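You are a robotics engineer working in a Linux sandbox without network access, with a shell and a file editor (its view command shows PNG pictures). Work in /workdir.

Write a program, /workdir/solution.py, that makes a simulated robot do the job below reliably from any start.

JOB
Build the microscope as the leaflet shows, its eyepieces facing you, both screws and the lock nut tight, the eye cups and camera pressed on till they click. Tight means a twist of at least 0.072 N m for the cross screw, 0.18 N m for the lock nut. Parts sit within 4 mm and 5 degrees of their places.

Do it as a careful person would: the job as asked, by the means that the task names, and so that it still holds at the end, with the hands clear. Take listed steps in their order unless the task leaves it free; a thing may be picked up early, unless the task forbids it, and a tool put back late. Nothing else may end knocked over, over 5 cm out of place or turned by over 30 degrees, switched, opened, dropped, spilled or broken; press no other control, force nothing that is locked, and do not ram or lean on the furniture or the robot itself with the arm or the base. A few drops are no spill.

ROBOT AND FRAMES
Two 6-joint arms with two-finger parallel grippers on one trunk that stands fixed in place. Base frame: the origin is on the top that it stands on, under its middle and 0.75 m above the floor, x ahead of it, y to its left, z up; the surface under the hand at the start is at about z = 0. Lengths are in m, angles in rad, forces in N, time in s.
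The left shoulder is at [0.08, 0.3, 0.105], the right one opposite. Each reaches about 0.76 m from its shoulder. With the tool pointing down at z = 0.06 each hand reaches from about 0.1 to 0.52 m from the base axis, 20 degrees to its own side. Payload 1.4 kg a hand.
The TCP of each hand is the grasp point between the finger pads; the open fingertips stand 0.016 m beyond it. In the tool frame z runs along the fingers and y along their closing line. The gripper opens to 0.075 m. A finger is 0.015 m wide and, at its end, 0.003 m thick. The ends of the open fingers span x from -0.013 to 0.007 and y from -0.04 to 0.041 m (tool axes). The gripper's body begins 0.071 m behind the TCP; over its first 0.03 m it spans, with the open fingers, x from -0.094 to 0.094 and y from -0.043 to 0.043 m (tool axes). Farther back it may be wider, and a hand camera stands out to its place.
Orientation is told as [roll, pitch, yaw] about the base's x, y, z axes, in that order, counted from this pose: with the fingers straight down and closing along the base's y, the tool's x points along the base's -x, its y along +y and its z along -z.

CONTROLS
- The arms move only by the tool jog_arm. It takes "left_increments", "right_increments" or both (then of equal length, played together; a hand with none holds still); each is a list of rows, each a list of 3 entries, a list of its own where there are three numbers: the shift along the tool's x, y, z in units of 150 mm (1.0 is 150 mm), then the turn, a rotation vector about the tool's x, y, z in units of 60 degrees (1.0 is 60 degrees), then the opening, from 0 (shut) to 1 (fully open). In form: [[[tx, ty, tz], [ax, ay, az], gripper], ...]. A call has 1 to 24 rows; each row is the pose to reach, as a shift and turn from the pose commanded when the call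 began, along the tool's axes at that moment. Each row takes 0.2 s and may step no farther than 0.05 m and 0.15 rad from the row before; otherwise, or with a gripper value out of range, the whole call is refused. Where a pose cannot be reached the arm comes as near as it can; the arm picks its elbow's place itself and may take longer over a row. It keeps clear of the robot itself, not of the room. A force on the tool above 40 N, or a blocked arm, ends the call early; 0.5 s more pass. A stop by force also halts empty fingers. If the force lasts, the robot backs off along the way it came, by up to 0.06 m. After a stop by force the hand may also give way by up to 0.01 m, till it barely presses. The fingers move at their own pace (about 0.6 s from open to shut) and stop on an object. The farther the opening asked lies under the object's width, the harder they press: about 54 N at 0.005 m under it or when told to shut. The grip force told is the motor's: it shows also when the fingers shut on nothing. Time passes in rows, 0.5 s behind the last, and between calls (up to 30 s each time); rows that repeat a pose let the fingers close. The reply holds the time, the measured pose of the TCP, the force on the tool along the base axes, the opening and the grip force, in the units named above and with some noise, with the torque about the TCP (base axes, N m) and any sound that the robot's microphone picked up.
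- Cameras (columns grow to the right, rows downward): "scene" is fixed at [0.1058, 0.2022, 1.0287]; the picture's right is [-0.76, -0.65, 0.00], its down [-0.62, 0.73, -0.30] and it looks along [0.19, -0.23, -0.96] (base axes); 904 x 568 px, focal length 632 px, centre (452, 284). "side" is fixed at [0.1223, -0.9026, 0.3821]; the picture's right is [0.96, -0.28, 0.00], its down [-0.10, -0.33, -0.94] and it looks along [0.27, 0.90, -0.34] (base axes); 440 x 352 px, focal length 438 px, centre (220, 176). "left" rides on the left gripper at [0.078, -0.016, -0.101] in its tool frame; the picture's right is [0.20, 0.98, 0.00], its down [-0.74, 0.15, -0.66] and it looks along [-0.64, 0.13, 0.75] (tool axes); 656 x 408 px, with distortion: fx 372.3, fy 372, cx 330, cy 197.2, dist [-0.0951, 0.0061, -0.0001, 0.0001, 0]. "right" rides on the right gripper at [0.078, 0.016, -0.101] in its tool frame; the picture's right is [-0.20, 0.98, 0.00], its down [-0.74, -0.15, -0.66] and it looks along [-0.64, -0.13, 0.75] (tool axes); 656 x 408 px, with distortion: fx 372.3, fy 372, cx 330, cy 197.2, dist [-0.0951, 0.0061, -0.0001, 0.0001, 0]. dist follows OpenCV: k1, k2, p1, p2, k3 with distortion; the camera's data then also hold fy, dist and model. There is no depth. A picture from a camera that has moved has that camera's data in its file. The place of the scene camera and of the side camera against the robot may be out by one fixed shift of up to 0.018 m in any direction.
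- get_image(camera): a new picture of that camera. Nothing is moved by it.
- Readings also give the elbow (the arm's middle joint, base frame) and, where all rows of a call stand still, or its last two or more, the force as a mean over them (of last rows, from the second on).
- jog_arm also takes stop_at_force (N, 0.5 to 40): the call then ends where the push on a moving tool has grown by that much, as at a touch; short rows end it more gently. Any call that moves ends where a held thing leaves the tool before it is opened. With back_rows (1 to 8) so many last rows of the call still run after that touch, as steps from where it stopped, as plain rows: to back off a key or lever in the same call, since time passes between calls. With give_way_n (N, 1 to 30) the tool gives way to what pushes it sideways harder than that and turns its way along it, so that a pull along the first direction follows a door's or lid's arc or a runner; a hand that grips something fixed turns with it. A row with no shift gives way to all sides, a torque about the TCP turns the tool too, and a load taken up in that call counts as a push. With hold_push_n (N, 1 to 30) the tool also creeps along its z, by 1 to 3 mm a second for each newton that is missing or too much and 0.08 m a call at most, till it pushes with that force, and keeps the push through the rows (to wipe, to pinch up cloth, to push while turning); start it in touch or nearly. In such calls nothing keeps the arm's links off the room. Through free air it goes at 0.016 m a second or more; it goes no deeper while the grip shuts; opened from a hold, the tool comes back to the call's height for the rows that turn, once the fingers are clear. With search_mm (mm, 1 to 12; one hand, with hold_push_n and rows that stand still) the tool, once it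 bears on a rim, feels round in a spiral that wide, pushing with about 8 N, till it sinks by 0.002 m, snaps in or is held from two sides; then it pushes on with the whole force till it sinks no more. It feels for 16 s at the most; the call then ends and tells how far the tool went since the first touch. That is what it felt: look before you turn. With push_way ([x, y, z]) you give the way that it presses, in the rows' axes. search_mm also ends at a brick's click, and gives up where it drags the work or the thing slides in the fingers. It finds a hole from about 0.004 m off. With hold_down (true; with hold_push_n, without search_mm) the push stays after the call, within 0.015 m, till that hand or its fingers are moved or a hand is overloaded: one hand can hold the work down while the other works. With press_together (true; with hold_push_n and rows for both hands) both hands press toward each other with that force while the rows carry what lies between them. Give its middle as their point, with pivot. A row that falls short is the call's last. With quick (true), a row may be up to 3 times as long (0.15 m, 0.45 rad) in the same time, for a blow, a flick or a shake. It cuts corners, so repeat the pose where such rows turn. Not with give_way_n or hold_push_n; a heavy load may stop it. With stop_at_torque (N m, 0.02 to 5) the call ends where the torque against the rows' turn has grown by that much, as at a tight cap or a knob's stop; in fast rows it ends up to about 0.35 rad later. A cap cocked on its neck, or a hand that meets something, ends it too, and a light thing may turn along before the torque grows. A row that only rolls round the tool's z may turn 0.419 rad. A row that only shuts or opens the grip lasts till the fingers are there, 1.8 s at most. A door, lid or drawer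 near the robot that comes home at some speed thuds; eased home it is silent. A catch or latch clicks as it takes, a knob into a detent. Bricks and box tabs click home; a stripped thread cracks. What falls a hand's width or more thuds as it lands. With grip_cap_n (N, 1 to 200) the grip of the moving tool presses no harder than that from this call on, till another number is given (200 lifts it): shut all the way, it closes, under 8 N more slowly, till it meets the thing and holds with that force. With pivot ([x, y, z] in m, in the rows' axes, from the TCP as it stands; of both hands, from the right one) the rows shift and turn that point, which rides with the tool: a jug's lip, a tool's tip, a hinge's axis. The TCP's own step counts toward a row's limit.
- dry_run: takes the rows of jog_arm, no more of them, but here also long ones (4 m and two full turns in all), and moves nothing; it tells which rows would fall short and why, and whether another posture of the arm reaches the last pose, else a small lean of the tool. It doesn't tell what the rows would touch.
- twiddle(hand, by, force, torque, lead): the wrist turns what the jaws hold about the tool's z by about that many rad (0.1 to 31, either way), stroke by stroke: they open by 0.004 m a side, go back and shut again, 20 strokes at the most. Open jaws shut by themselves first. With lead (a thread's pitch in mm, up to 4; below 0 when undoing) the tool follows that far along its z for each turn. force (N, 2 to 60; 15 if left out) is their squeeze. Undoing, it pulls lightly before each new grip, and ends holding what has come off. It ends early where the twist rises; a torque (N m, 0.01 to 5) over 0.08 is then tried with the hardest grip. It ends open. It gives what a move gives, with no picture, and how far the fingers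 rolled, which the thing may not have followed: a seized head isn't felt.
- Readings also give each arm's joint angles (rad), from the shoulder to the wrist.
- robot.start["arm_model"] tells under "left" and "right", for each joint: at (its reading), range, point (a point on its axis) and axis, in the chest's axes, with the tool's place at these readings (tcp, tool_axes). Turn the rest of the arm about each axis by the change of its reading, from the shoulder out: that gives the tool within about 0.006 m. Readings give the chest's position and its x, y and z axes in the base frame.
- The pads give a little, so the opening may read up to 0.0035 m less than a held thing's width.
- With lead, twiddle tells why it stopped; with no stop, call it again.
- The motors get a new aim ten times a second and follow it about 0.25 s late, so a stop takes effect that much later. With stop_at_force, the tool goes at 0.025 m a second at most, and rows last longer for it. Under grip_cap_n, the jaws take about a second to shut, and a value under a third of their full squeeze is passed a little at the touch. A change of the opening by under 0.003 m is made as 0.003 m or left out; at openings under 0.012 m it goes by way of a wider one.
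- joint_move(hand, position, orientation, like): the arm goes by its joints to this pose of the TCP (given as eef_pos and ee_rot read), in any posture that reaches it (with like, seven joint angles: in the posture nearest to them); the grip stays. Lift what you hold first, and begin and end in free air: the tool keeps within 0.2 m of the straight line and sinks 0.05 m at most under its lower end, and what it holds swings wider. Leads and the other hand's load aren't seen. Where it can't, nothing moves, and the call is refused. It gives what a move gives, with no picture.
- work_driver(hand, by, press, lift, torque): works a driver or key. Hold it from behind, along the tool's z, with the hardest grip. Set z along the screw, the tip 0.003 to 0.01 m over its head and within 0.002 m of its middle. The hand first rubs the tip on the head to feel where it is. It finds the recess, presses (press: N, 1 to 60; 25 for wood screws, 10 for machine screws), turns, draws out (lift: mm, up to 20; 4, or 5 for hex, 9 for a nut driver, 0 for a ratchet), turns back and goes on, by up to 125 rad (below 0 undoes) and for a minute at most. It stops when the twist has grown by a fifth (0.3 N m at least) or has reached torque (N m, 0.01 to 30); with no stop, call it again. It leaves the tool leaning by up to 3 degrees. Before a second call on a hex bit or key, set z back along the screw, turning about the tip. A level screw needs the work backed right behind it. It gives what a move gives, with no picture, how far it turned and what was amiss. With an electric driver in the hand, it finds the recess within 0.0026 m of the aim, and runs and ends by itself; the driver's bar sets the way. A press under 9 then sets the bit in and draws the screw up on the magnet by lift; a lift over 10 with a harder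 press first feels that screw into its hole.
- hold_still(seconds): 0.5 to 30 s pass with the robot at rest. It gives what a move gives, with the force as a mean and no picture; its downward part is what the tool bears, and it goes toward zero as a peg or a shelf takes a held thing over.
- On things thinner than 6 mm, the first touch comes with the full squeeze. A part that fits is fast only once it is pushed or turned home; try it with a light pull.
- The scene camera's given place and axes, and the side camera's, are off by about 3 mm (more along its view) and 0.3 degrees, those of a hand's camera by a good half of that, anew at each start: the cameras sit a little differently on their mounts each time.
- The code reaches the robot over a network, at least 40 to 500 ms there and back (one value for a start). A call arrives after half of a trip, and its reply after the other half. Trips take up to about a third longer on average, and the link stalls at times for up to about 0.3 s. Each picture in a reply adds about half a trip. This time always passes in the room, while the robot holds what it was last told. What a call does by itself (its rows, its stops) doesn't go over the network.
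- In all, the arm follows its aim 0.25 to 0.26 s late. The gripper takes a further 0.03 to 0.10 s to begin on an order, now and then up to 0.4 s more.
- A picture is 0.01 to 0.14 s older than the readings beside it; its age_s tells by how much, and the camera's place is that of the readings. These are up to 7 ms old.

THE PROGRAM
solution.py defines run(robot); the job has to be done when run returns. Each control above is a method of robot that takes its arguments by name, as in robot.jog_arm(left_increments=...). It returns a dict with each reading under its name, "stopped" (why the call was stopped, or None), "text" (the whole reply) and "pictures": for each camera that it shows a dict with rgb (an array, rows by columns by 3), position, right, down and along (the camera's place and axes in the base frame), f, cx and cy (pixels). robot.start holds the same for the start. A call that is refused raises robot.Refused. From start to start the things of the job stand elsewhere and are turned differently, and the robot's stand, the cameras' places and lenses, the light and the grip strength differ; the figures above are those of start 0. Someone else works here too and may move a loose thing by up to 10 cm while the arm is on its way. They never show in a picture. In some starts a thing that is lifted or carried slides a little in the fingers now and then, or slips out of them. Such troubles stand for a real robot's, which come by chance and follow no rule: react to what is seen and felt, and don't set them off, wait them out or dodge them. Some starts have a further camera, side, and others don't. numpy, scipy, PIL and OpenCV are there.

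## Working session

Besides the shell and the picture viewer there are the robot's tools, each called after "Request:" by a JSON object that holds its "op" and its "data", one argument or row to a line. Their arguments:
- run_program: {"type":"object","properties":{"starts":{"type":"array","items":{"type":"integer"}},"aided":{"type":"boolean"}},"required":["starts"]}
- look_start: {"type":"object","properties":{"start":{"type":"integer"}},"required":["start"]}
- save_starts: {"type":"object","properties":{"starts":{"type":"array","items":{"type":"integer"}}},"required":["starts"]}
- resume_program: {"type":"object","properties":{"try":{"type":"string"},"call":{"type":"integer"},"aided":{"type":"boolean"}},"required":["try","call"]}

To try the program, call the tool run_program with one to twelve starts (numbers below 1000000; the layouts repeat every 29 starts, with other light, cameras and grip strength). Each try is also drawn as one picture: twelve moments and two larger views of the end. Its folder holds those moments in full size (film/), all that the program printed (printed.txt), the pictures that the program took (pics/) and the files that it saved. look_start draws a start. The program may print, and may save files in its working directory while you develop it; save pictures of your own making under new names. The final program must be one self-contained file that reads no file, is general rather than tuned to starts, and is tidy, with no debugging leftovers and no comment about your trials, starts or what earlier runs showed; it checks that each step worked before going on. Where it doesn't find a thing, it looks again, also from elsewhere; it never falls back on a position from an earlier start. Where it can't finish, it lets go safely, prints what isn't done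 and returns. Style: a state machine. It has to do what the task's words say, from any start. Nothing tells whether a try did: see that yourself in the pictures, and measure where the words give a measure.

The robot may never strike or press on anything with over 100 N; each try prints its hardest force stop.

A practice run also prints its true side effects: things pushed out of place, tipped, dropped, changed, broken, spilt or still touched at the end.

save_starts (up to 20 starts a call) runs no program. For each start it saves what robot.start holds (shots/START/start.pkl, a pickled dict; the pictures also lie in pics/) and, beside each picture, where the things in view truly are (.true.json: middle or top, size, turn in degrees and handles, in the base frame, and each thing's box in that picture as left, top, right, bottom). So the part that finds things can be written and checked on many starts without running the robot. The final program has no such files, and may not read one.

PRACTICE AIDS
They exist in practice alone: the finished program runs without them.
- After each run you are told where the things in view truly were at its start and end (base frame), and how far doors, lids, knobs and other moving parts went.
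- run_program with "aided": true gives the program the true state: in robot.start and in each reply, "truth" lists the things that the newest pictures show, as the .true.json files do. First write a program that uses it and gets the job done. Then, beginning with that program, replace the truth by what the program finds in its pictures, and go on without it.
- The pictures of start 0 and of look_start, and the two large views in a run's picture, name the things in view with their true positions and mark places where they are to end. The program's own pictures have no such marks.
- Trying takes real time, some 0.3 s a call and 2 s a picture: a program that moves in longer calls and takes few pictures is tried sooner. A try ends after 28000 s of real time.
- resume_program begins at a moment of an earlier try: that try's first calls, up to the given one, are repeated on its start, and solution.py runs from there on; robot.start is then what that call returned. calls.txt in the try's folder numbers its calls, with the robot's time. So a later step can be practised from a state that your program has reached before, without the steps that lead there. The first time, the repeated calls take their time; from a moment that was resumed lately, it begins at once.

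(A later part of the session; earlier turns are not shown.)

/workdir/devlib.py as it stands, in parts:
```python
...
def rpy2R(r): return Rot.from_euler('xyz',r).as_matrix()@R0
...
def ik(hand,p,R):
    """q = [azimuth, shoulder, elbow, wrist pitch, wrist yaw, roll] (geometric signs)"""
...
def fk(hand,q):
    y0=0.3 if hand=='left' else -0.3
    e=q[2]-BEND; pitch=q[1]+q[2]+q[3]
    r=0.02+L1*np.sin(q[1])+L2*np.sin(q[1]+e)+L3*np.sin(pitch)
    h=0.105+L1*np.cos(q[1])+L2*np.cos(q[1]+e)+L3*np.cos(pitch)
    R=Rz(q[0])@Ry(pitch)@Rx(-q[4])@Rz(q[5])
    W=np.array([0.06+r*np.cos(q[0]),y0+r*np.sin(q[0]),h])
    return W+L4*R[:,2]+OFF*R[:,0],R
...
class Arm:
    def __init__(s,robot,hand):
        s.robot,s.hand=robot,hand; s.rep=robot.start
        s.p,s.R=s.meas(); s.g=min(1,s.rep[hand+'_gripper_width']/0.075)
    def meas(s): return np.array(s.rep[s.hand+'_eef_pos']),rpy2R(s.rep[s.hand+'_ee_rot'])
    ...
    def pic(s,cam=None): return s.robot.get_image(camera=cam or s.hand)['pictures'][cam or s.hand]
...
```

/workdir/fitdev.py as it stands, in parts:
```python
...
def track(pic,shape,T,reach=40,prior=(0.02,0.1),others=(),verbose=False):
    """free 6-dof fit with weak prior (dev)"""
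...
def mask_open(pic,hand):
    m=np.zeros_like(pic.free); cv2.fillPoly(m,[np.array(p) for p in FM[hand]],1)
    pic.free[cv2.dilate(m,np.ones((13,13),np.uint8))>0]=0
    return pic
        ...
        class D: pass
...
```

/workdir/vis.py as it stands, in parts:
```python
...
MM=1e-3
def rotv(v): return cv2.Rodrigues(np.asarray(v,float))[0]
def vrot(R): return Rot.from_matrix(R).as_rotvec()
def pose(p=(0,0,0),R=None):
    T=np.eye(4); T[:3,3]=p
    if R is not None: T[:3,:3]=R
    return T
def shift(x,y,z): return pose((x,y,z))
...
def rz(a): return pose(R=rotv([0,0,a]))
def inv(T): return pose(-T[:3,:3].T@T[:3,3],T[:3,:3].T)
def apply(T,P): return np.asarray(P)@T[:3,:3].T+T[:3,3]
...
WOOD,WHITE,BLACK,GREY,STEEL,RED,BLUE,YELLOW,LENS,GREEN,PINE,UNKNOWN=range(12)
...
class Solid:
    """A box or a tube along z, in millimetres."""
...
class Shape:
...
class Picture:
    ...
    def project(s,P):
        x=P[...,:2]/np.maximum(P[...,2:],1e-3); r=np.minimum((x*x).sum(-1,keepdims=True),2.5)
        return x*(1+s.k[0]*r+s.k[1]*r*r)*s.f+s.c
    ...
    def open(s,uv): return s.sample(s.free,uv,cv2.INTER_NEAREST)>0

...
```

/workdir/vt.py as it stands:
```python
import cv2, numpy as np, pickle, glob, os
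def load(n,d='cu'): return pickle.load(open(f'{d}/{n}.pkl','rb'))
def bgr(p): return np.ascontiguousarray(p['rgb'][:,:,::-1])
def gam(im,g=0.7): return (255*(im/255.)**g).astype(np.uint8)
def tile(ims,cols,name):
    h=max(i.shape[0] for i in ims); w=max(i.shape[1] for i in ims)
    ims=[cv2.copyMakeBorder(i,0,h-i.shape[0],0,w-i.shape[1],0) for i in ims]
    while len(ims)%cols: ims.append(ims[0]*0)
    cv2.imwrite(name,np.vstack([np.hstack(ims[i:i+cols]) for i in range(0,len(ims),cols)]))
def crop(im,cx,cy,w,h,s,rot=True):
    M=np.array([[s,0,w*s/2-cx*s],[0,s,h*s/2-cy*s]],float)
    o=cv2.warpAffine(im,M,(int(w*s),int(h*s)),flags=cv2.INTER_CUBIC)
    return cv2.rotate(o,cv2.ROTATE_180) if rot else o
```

View /workdir/v/a.png

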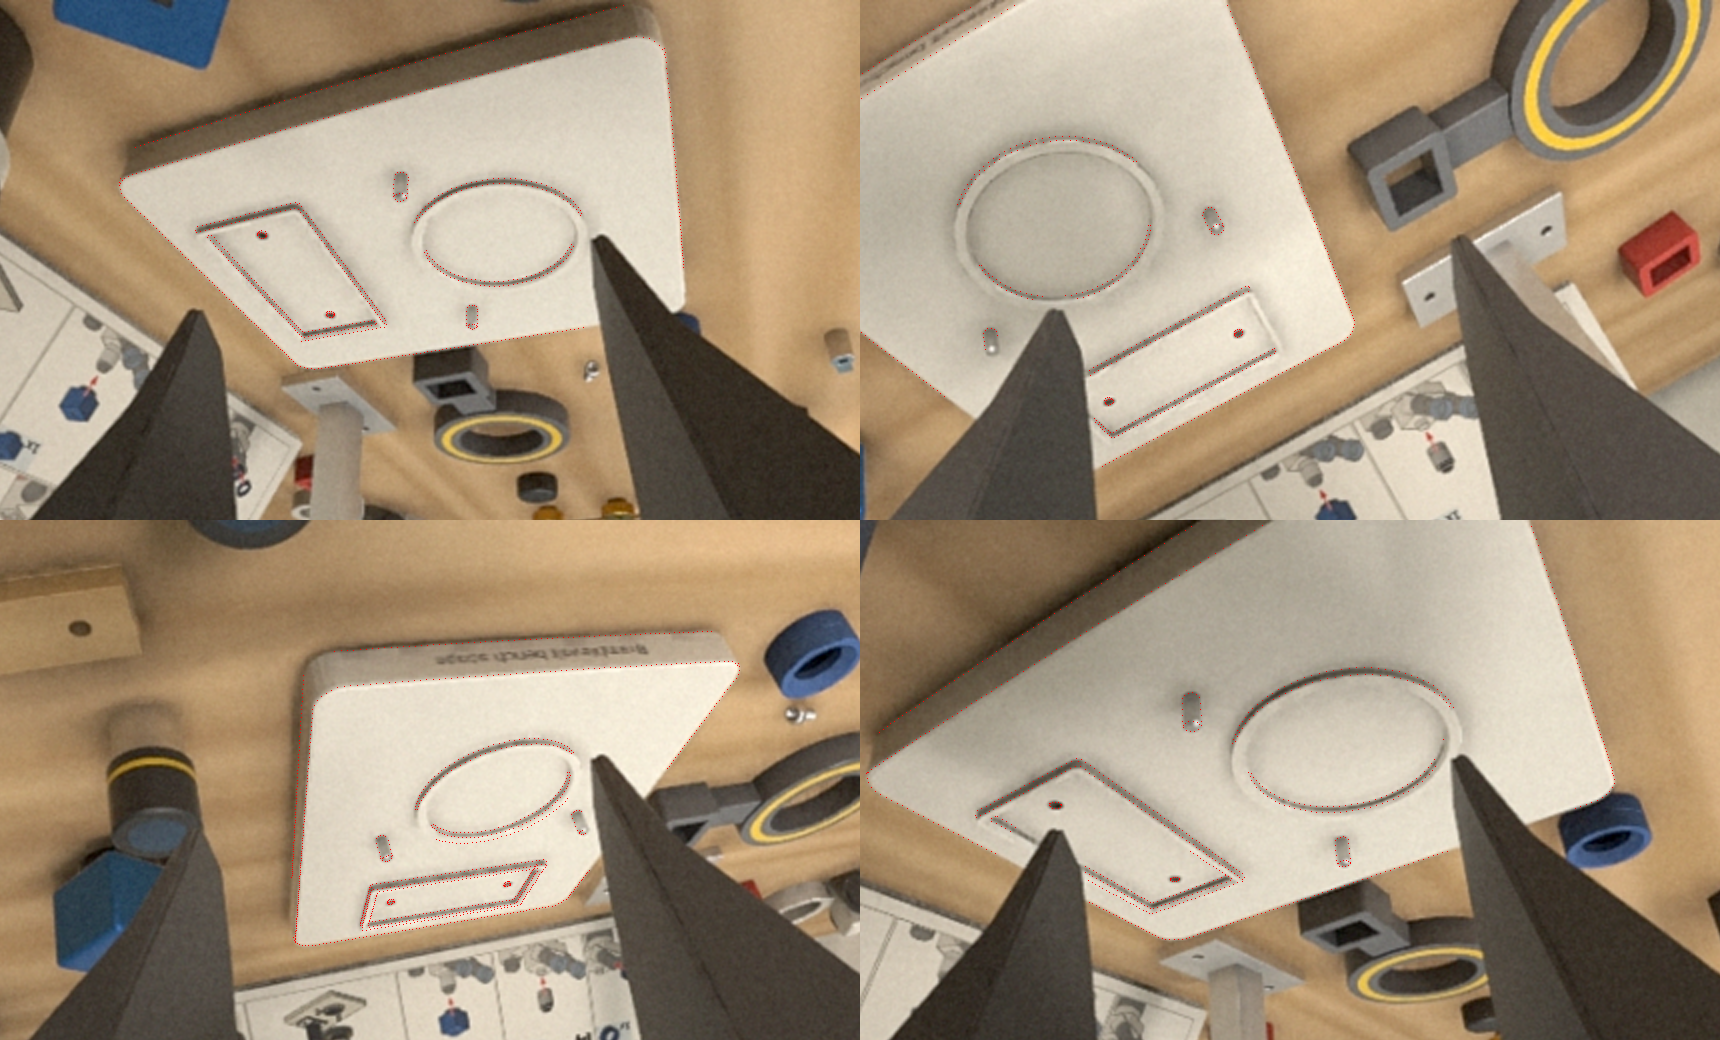

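```bash
cd /workdir; cat > f2.py <<'E'
from fitdev import *
from vt import *
def base(d): return [Solid(WHITE,(3,18),box=(160,200),corner=10.5,bevel=1.1),
   Solid(WHITE,(18,20.7),d=69.3,bore=60.3,at=(0,-30),weight=.5),
   Solid(WHITE,(18,20.9),box=(91,47),hole=(84.3,40.3),at=(0,60),weight=.5)]+[
   Solid(BLACK,(17,18.05),d=3.6,at=(s*32,60),weight=3) for s in (1,-1)]+[
   Solid(GREY,(18,28.7),d=4.8,at=(s*46,-6),bevel=1) for s in (1,-1)]
sh=Shape(base(0),2)
dims,allv=pickle.load(open('b0.pkl','rb')); out={}
for st,vs in allv.items():
    out[st]=[]
    for k,T,H,q in vs:
        d=load(f'cal_{k}',f'runs/008_start{st}/d'); pic=mask_open(Picture(d),'right')
        T=T.copy(); T[:3,3]=T[:3,3]*160/158+T[:3,2]*0.0002
        T,H,q=track(pic,sh,T,reach=0)
        d.pop('rgb'); out[st].append((k,T,H,q,d,pic.T))
pickle.dump(out,open('b1.pkl','wb'))
E
python3 f2.py; cat > f3.py <<'E'
from fitdev import *
import devlib as D
np.set_printoptions(linewidth=200,suppress=True,precision=2)
out=pickle.load(open('b1.pkl','rb'))
for st,vs in out.items():
  tr=pickle.load(open(f'runs/008_start{st}/truth.pkl','rb'))[0]
  Tw=shift(*tr['centre'][:2],0)@rz(np.radians(tr['yaw']))
  X=[];Y=[];Z=[]
  for k,T,H,q,d,Tc in vs:
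    r=d['rep']; Tt=pose(r['right_eef_pos'],D.rpy2R(r['right_ee_rot']))
    M=inv(Tt)@Tc; Ttrue=Tw@inv(T)@inv(M)
    q0=D.ik('right',Tt[:3,3],Tt[:3,:3]); q1=D.ik('right',Ttrue[:3,3],Ttrue[:3,:3])
    qq=np.array(r['right_joint angles'])[[0,1,3,4,5,6]]; qq[4]=np.pi/2-qq[4]
    if st==21 and k<14: print(k,round(q,2),np.degrees(q0),np.degrees(q1-q0),'dp',(Ttrue[:3,3]-Tt[:3,3])*1e3,'dq',(qq-q0)*1e3,M[:3,3]*1e3)
    X.append(q0); Y.append(np.degrees(q1-q0)); Z.append((Ttrue[:3,3]-Tt[:3,3])*1e3)
  X=np.array(X);Y=np.array(Y)
  print(st,'mean',Y.mean(0),'sd',Y.std(0),'pos',np.mean(Z,0),np.std(Z,0))
  A=np.c_[np.ones(len(X)),X-X.mean(0)]; c=np.linalg.lstsq(A,Y,rcond=None)[0]; print(c[1:].T,'res',(Y-A@c).std(0))
E
python3 f3.py
```

```text
0 0.85 [-38.34 -25.03 120.11  67.47  17.69 -59.78] [ 0.29  1.41 -0.77  0.98  1.59  1.07] dp [ 2.72  5.71 -1.1 ] dq [-0.83  0.91  1.66 -1.59  0.12 -0.58] [  77.75   16.78 -100.24]
1 0.87 [-33.97  12.39  88.07  81.82  14.32 -30.7 ] [-0.3   1.86 -2.45  2.22  1.8   0.41] dp [3.42 2.51 2.82] dq [ 0.9  -1.19  1.82 -2.11 -0.09  1.83] [ 77.77  16.64 -99.75]
2 0.8 [ -4.51  -9.51 110.78  56.55  -3.14  61.98] [-1.36  1.38 -1.32  1.93  2.09 -0.54] dp [-1.91 -1.04 -0.65] dq [-1.21  0.05  2.48 -2.96  0.61  0.18] [ 78.6   16.24 -99.86]
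3 0.84 [-27.04 -17.76 126.34  51.4   15.27 -36.47] [ 0.07  1.55 -1.15  1.36  1.45  0.64] dp [ 1.2   4.92 -0.55] dq [ 0.96  1.04 -1.13 -2.14 -1.65  1.56] [  77.69   16.62 -100.27]
5 0.8 [ 23.17 -31.15 137.36  49.69 -35.68  83.49] [-2.46  0.57 -0.01 -0.    2.45 -2.24] dp [-1.75 -3.93 -4.85] dq [-1.35 -1.31  0.69 -1.22  1.59 -1.12] [  78.6    16.21 -100.65]
6 0.81 [-16.67  23.26  81.99  81.85  -0.54 -66.47] [-0.34  1.84 -2.8   2.4   1.94  0.2 ] dp [2.38 3.2  0.75] dq [-0.08 -0.98  2.03 -2.59  0.27 -0.86] [  77.24   16.21 -100.12]
7 0.82 [  9.72   6.48 101.98  70.13 -21.44  82.07] [-1.4   1.13 -1.5   1.91  1.84 -0.74] dp [-1.95 -2.23  0.55] dq [-0.69 -0.04  0.11 -1.05  1.02 -1.32] [  78.24   16.65 -100.5 ]
8 0.83 [ 21.03  -8.32 119.83  65.46 -39.97  48.67] [-1.84  0.72 -0.82  0.82  1.81 -1.46] dp [-1.67 -3.52 -0.92] dq [-2.08  0.26 -0.47 -1.42  1.48 -3.45] [  77.62   16.86 -100.72]
9 0.8 [ 11.09   0.1   90.28  75.29 -22.11 109.37] [-1.17  0.75 -0.91  1.59  2.04 -0.86] dp [-3.19 -1.29 -2.04] dq [ 0.36  0.27  0.33 -0.13 -0.38  0.16] [  78.61   15.81 -100.47]
10 0.8 [ -52.94    3.21  102.1    76.1    23.14 -106.99] [ 0.46  0.93 -0.89  1.24  2.06  1.34] dp [5.1  6.83 0.44] dq [ 1.06 -0.09  0.08 -0.19 -1.14 -0.63] [ 77.33  16.95 -99.61]
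11 0.56 [-11.59 -34.93 129.42  65.05  -4.5  -98.56] [-3.27  1.42 -2.37  3.16  2.93 -2.64] dp [-4.67 -2.02  2.57] dq [ 1.37  0.65  1.16 -1.41 -1.73  1.27] [  76.72   16.32 -100.42]
12 0.86 [-33.44 -22.54 124.77  59.51   7.28 -11.15] [ 0.24  1.5  -0.89  1.19  1.62  0.74] dp [ 2.16  5.88 -0.59] dq [ 0.7   0.37  0.32 -0.63  0.68  0.63] [  78.18   16.73 -100.31]
13 0.86 [  3.99  -3.55 109.85  62.52 -12.17  52.84] [-1.32  1.17 -1.42  1.88  2.07 -0.79] dp [-1.94 -0.68  0.95] dq [ 0.41 -0.98  0.84 -2.1  -0.73 -0.22] [  78.23   16.3  -100.1 ]
21 mean [-0.77  1.28 -1.41  1.69  1.82 -0.16] sd [0.85 0.66 0.84 0.77 0.38 0.96] pos [-0.04  1.71  0.3 ] [2.27 3.29 2.08]
[[-1.86  1.01  0.19 -0.27 -0.03 -0.08]
 [ 0.3   2.03  0.81 -1.09  0.55 -0.  ]
 [-0.36 -2.18  0.86  1.94 -0.1   0.19]
 [ 0.08  0.07 -3.1  -3.12  0.02 -0.17]
 [-0.09 -0.08  0.3   0.51 -0.5   0.05]
 [-2.06  0.83 -0.17 -0.56  0.1  -0.09]] res [0.42 0.6  0.63 0.62 0.34 0.43]
5 mean [-0.92  1.77 -1.52  1.6   1.87  2.77] sd [0.61 0.27 0.59 0.58 0.19 0.7 ] pos [ 1.31  1.65 -1.84] [2.27 3.23 2.62]
[[-1.47  0.51 -0.42 -0.65  0.19 -0.08]
 [-0.53  0.12 -0.58 -0.93  0.12  0.1 ]
 [-0.2  -2.04  0.83  1.16 -0.88 -0.09]
 [ 0.43  0.81 -2.27 -1.96  1.06 -0.05]
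 [-0.65 -0.94 -0.99 -0.65 -0.56  0.03]
 [-1.87  0.05 -0.77 -0.88  0.14 -0.08]] res [0.19 0.18 0.26 0.26 0.14 0.2 ]
25 mean [ 0.41  0.24 -1.21  1.78 -2.22  1.62] sd [0.17 0.24 0.39 0.24 0.13 0.15] pos [ 0.66 -3.98  3.85] [1.84 1.53 1.33]
[[-0.9  -0.1  -0.32  0.01 -1.02  0.  ]
 [-0.55  0.22  0.07  0.8   0.02  0.09]
 [ 0.62 -0.77 -0.39 -1.08 -0.31 -0.1 ]
 [-0.02  0.47 -0.   -0.17  0.58 -0.01]
 [ 0.04 -0.56 -0.68 -0.65 -0.2  -0.  ]
 [-0.83  0.16  0.07  0.21 -0.91 -0.03]] res [0.13 0.09 0.15 0.12 0.08 0.09]
```

```bash
cd /workdir; cat > f3.py <<'E'
from fitdev import *
import devlib as D
np.set_printoptions(linewidth=200,suppress=True,precision=2)
out=pickle.load(open('b1.pkl','rb'))
for st,vs in out.items():
  tr=pickle.load(open(f'runs/008_start{st}/truth.pkl','rb'))[0]
  Tw=shift(*tr['centre'][:2],0)@rz(np.radians(tr['yaw']))
  X=[];Y=[];Rs=[];dP=[];dR=[]
  for k,T,H,q,d,Tc in vs:
    if q<0.75: continue
    r=d['rep']; Tt=pose(r['right_eef_pos'],D.rpy2R(r['right_ee_rot']))
    M=inv(Tt)@Tc; Ttrue=Tw@inv(T)@inv(M)
    Rs.append(Tt[:3,:3]); dP.append(Tc[:3,3]-Tt[:3,3]); dR.append(Tc[:3,:3])
    X.append(D.ik('right',Tt[:3,3],Tt[:3,:3])); w=vrot(Ttrue[:3,:3]@Tt[:3,:3].T)
    Y.append(np.r_[(Ttrue[:3,3]-Tt[:3,3])*1e3,np.degrees(w),np.degrees(Tt[:3,:3].T@w)])
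  A=np.vstack([np.c_[R,np.eye(3)] for R in Rs]); b=np.concatenate(dP); c=np.linalg.lstsq(A,b,rcond=None)[0]; print(st,'mount',c*1e3,'res',(b-A@c).std()*1e3)
  M0=Rot.from_matrix([R.T@C for R,C in zip(Rs,dR)]).mean().as_matrix()
  b=np.concatenate([vrot(C@(R@M0).T) for R,C in zip(Rs,dR)]); c=np.linalg.lstsq(A,b,rcond=None)[0]; print('  rot',np.degrees(c),'res',np.degrees((b-A@c).std()),np.round(Rot.from_matrix(M0).as_rotvec(),4).tolist())
  X=np.array(X);Y=np.array(Y)
  print('  mean',Y.mean(0),'sd',Y.std(0))
  A=np.c_[np.ones(len(X)),X-X.mean(0)]; c=np.linalg.lstsq(A,Y,rcond=None)[0]; print('  res',(Y-A@c).std(0))
E
python3 f3.py
```

```text
21 mount [  77.64   16.09 -100.99    0.09    0.63   -0.8 ] res 0.19450198222848808
  rot [ 0.03 -0.04  0.02  0.05  0.04  0.03] res 0.03734603515919313 [-0.5147, -0.6314, 1.6897]
  mean [ 0.29  1.51  0.03  1.99  1.33 -0.37 -0.5   1.01  0.51] sd [2.05 3.02 1.93 0.55 0.66 0.31 1.55 1.56 0.58]
  res [0.58 0.75 0.75 0.17 0.13 0.11 0.76 0.76 0.12]
5 mount [  77.68   16.14 -101.04    0.23    0.44   -0.7 ] res 0.19187283758949483
  rot [-0.04  0.05 -0.   -0.09 -0.07 -0.02] res 0.039022597456902 [-0.5152, -0.6336, 1.6895]
  mean [ 1.23  1.84 -1.85  2.76  1.4  -3.22 -0.7   1.03  3.7 ] sd [2.27 3.12 2.64 0.8  0.41 0.34 1.63 1.62 0.61]
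  res [0.81 1.33 0.91 0.15 0.19 0.18 0.74 0.86 0.12]
25 mount [  77.72   16.06 -100.98   -0.27    0.57   -0.73] res 0.18132610353487816
  rot [-0.04 -0.   -0.02 -0.04 -0.03 -0.04] res 0.040320738392000906 [-0.5142, -0.6332, 1.6906]
  mean [ 0.66 -3.98  3.85 -1.59 -0.57 -1.6   1.01  0.3   1.21] sd [1.84 1.53 1.33 0.66 0.86 0.33 1.09 1.69 0.27]
  res [0.63 0.66 0.59 0.18 0.15 0.13 0.89 0.43 0.12]
```

```bash
cd /workdir; cat > f4.py <<'E'
from fitdev import *
import devlib as D
np.set_printoptions(linewidth=200,suppress=True,precision=2)
out=pickle.load(open('b1.pkl','rb'))
MOUNT=pose(np.array([77.7,16.1,-101.0])*MM,rotv([-0.5147,-0.633,1.690]))
def skew(v): return np.array([[0,-v[2],v[1]],[v[2],0,-v[0]],[-v[1],v[0],0]])
def jac(q):
    p,R=D.fk('right',q); J=np.zeros((6,6))
    for j in range(6):
        d=np.zeros(6); d[j]=1e-6; p1,R1=D.fk('right',q+d); J[:,j]=np.r_[p1-p,vrot(R1@R.T)]/1e-6
    return J
def torque(q):
    def U(q):
        e=q[2]-D.BEND; h1=D.L1*np.cos(q[1]); h2=h1+D.L2*np.cos(q[1]+e); p,R=D.fk('right',q); h3=h2+D.L3*np.cos(q[1]+q[2]+q[3])
        return 9.81*(1.47*h1*.5+0.98*(h1+.5*(h2-h1))+0.47*(h2+h3)/2+0.4*h3+0.7*(h3+0.08*R[2,2]))
    return np.array([(U(q+d)-U(q-d))/2e-5 for d in np.eye(6)*1e-5])
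data={}
for st,vs in out.items():
  tr=pickle.load(open(f'runs/008_start{st}/truth.pkl','rb'))[0]
  Tw=shift(*tr['centre'][:2],0)@rz(np.radians(tr['yaw'])); L=[]; prev=None
  for k,T,H,q,d,Tc in vs:
    Tt=Tc@inv(MOUNT); Ttrue=Tw@inv(T)@inv(MOUNT); p,R=Tt[:3,3],Tt[:3,:3]
    e=np.r_[Ttrue[:3,3]-p,vrot(Ttrue[:3,:3]@R.T)]
    Rw=Tw[:3,:3]; G=np.block([[Rw,-skew(p-Tw[:3,3])@Rw],[np.zeros((3,3)),Rw]])
    C=G@np.linalg.inv(H)@G.T
    qq=D.ik('right',p,R); qc=D.ik('right',*d['cmd'])
    if q>0.75: L.append(dict(e=e,C=C,p=p,R=R,q=qq,J=jac(qq),tau=torque(qq),lag=qc-qq,Tw=Tw))
  data[st]=L
Z=np.zeros((3,3)); I=np.eye(3)
F=dict(
 off=lambda o:(o['J'],0.04), gain=lambda o:(o['J']*(o['q']-[0,0,1.8,1.2,0,0]),0.03), grav=lambda o:(o['J']*o['tau'],0.01),
 lag=lambda o:(o['J']*np.sign(o['lag']),0.01),
 world=lambda o:(np.block([[I*0.1,-skew(o['p']-o['Tw'][:3,3])],[Z,I]]),0.05),
 truth=lambda o:(np.block([[I*0.1,-skew(o['p']-o['Tw'][:3,3])],[Z,I]])[:,[0,1,2,5]],0.005),
 mount=lambda o:(np.block([[o['R'],-skew(o['R']@-MOUNT[:3,3])@o['R']*2],[Z,o['R']*2]]),0.0015),
 tool=lambda o:(np.block([[o['R']*.1,Z],[Z,o['R']]]),0.05),
 const=lambda o:(np.block([[I*.1,Z],[Z,I]]),0.05),
 linp=lambda o:(np.kron(o['p']-[.36,-.3,.15],np.block([[I*.3,Z],[Z,I]])),0.1),
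 linq=lambda o:(np.kron((o['q']-[0,0,1.8,1.2,0,0]),np.block([[I*.3,Z],[Z,I]])),0.03),
 sin1=lambda o:(np.hstack([o['J']*np.sin(o['q']),o['J']*np.cos(o['q'])]),0.02),
 sin2=lambda o:(np.hstack([o['J']*np.sin(2*o['q']),o['J']*np.cos(2*o['q'])]),0.01),
 offrot=lambda o:(o['J']*np.array([0,0,0,1,1,1])[:,None],0.04),
)
def test(names,show=False):
    line=[]
    for st,L in data.items():
        A=np.array([np.hstack([F[n](o)[0]*F[n](o)[1] for n in names]) for o in L]); e=np.array([o['e'] for o in L])
        W=np.array([np.linalg.inv(np.linalg.cholesky(o['C']+np.diag([2e-4]*3+[5e-4]*3)**2)) for o in L])
        Aw=(W@A); ew=(W@e[...,None])[...,0]; Hs=np.einsum('nij,nik->njk',Aw,Aw); bs=np.einsum('nij,ni->nj',Aw,ew); H=Hs.sum(0)+np.eye(A.shape[2]); b=bs.sum(0)
        r=np.array([e[i]-A[i]@np.linalg.solve(H-Hs[i],b-bs[i]) for i in range(len(L))]); x=np.linalg.solve(H,b)
        ev=((ew-Aw@x)**2).sum()+x@x+np.linalg.slogdet(H)[1]
        line.append(f'{r[:,:3].std()*1e3:.2f}mm {np.degrees(r[:,3:].std()):.2f}deg ev={ev:.0f}')
        if show:
            i=0
            for n in names:
                m=F[n](L[0])[0].shape[1]; print('   ',st,n,x[i:i+m]*F[n](L[0])[1]*(1e3 if n=='mount' else 57.3)); i+=m
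    print(names,' | '.join(line))
if __name__=='__main__':
  b=['truth','mount']
  for n in (['off'],['off','grav'],['off','world'],['off','tool'],['off','grav','world'],['off','grav','const'],['off','gain','grav'],['off','grav','world','tool'],['off','grav','gain','world','tool'],['off','grav','gain','world','tool','lag'],['off','grav','sin1','world','tool'],['const','linp'],['const','linq'],['const','tool','linp'],['const','linp','off','grav'],['offrot','const','linp']): test(b+n)
E
python3 f4.py
```

```text
['truth', 'mount', 'off'] 0.57mm 0.14deg ev=1751 | 0.54mm 0.13deg ev=1749 | 0.55mm 0.11deg ev=1292
['truth', 'mount', 'off', 'grav'] 0.51mm 0.12deg ev=1276 | 0.54mm 0.12deg ev=1472 | 0.51mm 0.10deg ev=1178
['truth', 'mount', 'off', 'world'] 0.55mm 0.13deg ev=1277 | 0.55mm 0.12deg ev=1195 | 0.52mm 0.11deg ev=1249
['truth', 'mount', 'off', 'tool'] 0.57mm 0.14deg ev=1765 | 0.54mm 0.13deg ev=1766 | 0.55mm 0.11deg ev=1298
['truth', 'mount', 'off', 'grav', 'world'] 0.45mm 0.10deg ev=876 | 0.49mm 0.10deg ev=995 | 0.46mm 0.10deg ev=1074
['truth', 'mount', 'off', 'grav', 'const'] 0.48mm 0.11deg ev=927 | 0.51mm 0.11deg ev=1037 | 0.50mm 0.10deg ev=1108
['truth', 'mount', 'off', 'gain', 'grav'] 0.52mm 0.13deg ev=1279 | 0.55mm 0.13deg ev=1492 | 0.51mm 0.10deg ev=1187
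['truth', 'mount', 'off', 'grav', 'world', 'tool'] 0.45mm 0.10deg ev=895 | 0.49mm 0.10deg ev=1013 | 0.46mm 0.10deg ev=1087
['truth', 'mount', 'off', 'grav', 'gain', 'world', 'tool'] 0.45mm 0.10deg ev=923 | 0.49mm 0.10deg ev=1039 | 0.46mm 0.10deg ev=1108
['truth', 'mount', 'off', 'grav', 'gain', 'world', 'tool', 'lag'] 0.44mm 0.11deg ev=914 | 0.49mm 0.10deg ev=1076 | 0.47mm 0.10deg ev=1157
['truth', 'mount', 'off', 'grav', 'sin1', 'world', 'tool'] 0.47mm 0.10deg ev=892 | 0.49mm 0.10deg ev=998 | 0.47mm 0.09deg ev=1073
['truth', 'mount', 'const', 'linp'] 1.54mm 0.29deg ev=8499 | 1.54mm 0.31deg ev=9111 | 1.04mm 0.26deg ev=6294
['truth', 'mount', 'const', 'linq'] 0.86mm 0.17deg ev=1854 | 0.83mm 0.16deg ev=1951 | 0.61mm 0.11deg ev=1693
['truth', 'mount', 'const', 'tool', 'linp'] 1.54mm 0.29deg ev=8489 | 1.53mm 0.31deg ev=8988 | 1.05mm 0.27deg ev=5952
['truth', 'mount', 'const', 'linp', 'off', 'grav'] 0.47mm 0.11deg ev=948 | 0.49mm 0.10deg ev=1027 | 0.46mm 0.09deg ev=1091
['truth', 'mount', 'offrot', 'const', 'linp'] 1.51mm 0.21deg ev=5047 | 1.53mm 0.23deg ev=5414 | 1.04mm 0.16deg ev=3141
```

```bash
cd /workdir; python3 -c "
from f4 import *
test(['truth','mount','off','grav','world'],True)
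print(np.array([o['tau'] for o in data[21]])[:5])
print(np.array([o['lag'] for o in data[21]]).std(0)*1e3,np.array([o['lag'] for o in data[21]]).mean(0)*1e3)
"; python3 - <<'E'
from vt import *
ims=[]
for h,st in (('right',25),('left',25)):
  for k in (0,2,5):
    d=load(f'fing_{h}_{k}',f'runs/008_start{st}/d'); im=gam(bgr(d),0.55); print(d['rep'][h+'_gripper_width'])
    for x in range(0,656,50): cv2.line(im,(x,0),(x,6),(0,0,255)); cv2.putText(im,str(x),(x-8,16),0,.35,(0,0,255))
    for y in range(0,408,50): cv2.line(im,(0,y),(6,y),(0,0,255)); cv2.putText(im,str(y),(8,y+3),0,.35,(0,0,255))
    ims.append(im)
tile(ims,3,'v/a.png')
E
```

```text
    21 truth [ 0.06 -0.02  0.02 -0.  ]
    21 mount [-1.18 -0.67 -0.55  0.34  0.43  0.13]
    21 off [-0.28 -0.25  0.88  1.52  1.65  0.09]
    21 grav [-0.   -0.04  0.04 -0.77 -1.14  0.  ]
    21 world [ 5.55 -1.72  2.11  0.05 -0.63 -0.23]
    5 truth [ 0.07 -0.02  0.03  0.  ]
    5 mount [-0.61  1.04  0.93  0.18  0.47 -0.11]
    5 off [-0.58  0.16  0.46  1.96  1.65  3.3 ]
    5 grav [ 0.   -0.04  0.01 -0.57 -1.21  0.  ]
    5 world [ 6.63 -2.01  2.55 -0.03 -0.9   0.14]
    25 truth [0.02 0.02 0.02 0.  ]
    25 mount [ 0.04  0.58 -3.53 -0.25 -0.26 -0.04]
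    25 off [ 0.34 -0.25  0.37  0.71 -2.21  1.97]
    25 grav [ 0.   -0.05  0.   -0.43 -1.26  0.  ]
    25 world [ 2.14  1.72  2.07  0.17 -0.4   0.39]
['truth', 'mount', 'off', 'grav', 'world'] 0.45mm 0.10deg ev=876 | 0.49mm 0.10deg ev=995 | 0.46mm 0.10deg ev=1074
[[ 0.   -1.87 -5.49 -0.45  0.16  0.  ]
 [ 0.   -6.84 -5.03  0.06  0.14  0.  ]
 [ 0.   -4.27 -5.66 -0.57 -0.03  0.  ]
 [ 0.   -3.   -5.59 -0.51  0.14  0.  ]
 [-0.   -1.28 -5.67 -0.58 -0.29  0.  ]]
[2.96 3.87 4.04 4.07 4.01 5.12] [-1.48  0.3  -4.04  2.14  0.07 -0.4 ]
0.075
0.0381
0.0
0.075
0.0381
0.0
```

View /workdir/v/a.png

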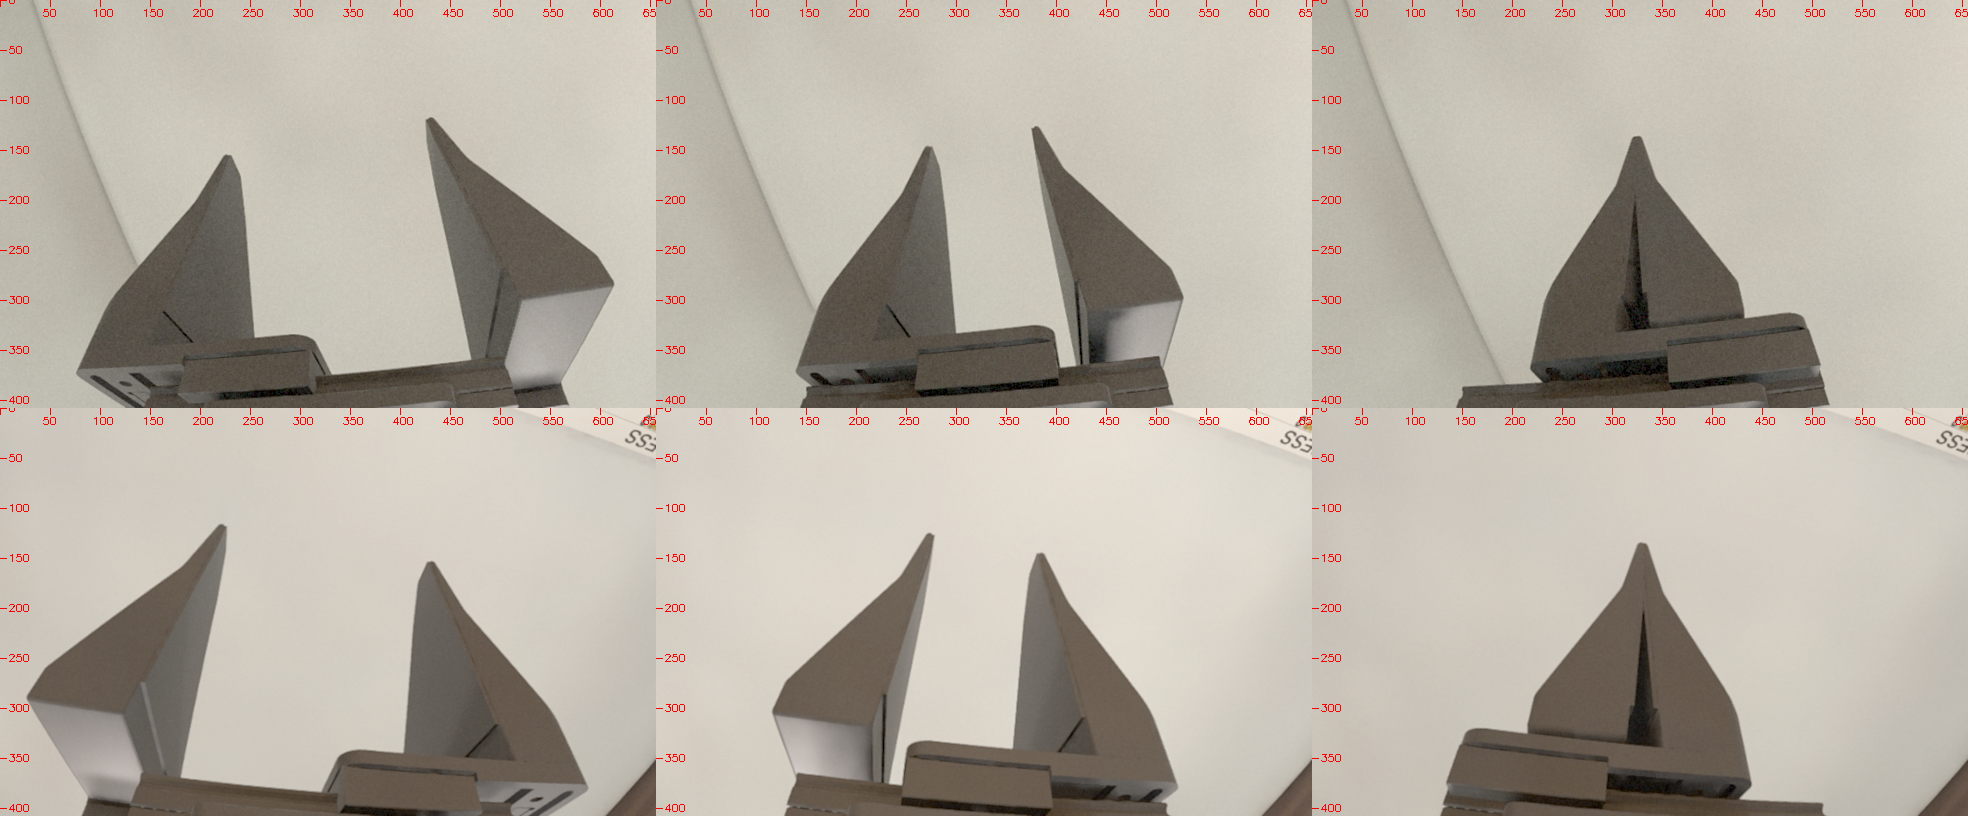

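```bash
cd /workdir; cat > f5.py <<'E'
from fitdev import *
from vt import *
from scipy.optimize import least_squares
np.set_printoptions(linewidth=200,suppress=True,precision=1)
MOUNT=pose(np.array([77.7,16.1,-101.0])*MM,rotv([-0.5147,-0.633,1.690]))
pic=Picture(load('fing_right_0','runs/008_start25/d'))
W=[75,38.1,0]
def tri(name,side,uvs):
    f=lambda P:np.concatenate([pic.project(apply(inv(MOUNT),np.array([P[0],side*(P[1]+w/2),P[2]])*MM))-uv for w,uv in zip(W,uvs) if uv])
    r=least_squares(f,[0,0,0.]); print(name,side,r.x,np.abs(r.fun).max())
tri('tip',1,[(432,118),(381,127),(328,136)]); tri('kink',1,[(466,157),(406,166),(343,179)]); tri('shoulder',1,[(597,256),(514,268),(425,283)])
tri('base',1,[(613,284),(526,297),None]); tri('base in',1,[(521,300),(433,312),None]);tri('pad top',1,[(504,268),(421,280),None])
tri('tip',-1,[(225,155),(271,146),(321,136)]); tri('tipback',-1,[(240,175),(283,166),None]); tri('kink',-1,[(196,202),(248,191),(305,184)])
tri('shoulder',-1,[(110,302),(169,297),(234,290)]); tri('base',-1,[(77,374),(141,372),(219,369)]); tri('pad top',-1,[(163,311),(231,305),None])
tri('rack',-1,[(305,336),(389,326),(483,314)])
tile([crop(gam(bgr(load('fing_right_0','runs/008_start25/d')),0.5),230,190,90,110,6,False),crop(gam(bgr(load('fing_right_0','runs/008_start25/d')),0.5),450,150,90,110,6,False)]+[crop(gam(bgr(load(f'grip_{k}')),0.6),x,y,110,150,4.4) for k,x,y in ((0,305,205),(4,305,200))],4,'v/a.png')
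E
python3 f5.py
```

```text
tip 1 [ 7.3  1.  15.2] 0.541188023214886
kink 1 [  7.5   5.8 -10.6] 1.7474415289033516
shoulder 1 [  7.8  23.  -52.3] 1.5903097652617362
base 1 [  5.7  23.9 -58.3] 0.2257567933164637
base in 1 [  5.3   4.4 -58.5] 0.09794535347856481
pad top 1 [  6.5   3.3 -50.9] 0.2680973600075731
tip -1 [ 7.5  1.6 15.3] 0.7768689593924876
tipback -1 [-5.4  1.1 19.1] 0.7562373419426649
kink -1 [ 6.9  6.5 -9.7] 1.5823845128279288
shoulder -1 [  4.2  24.2 -45.4] 0.705884662919118
base -1 [  5.4  23.3 -66.7] 0.8807524211890723
pad top -1 [  6.6   3.8 -51.5] 0.40573429077255696
rack -1 [  5.9 -33.1 -61. ] 1.056644942111859
```

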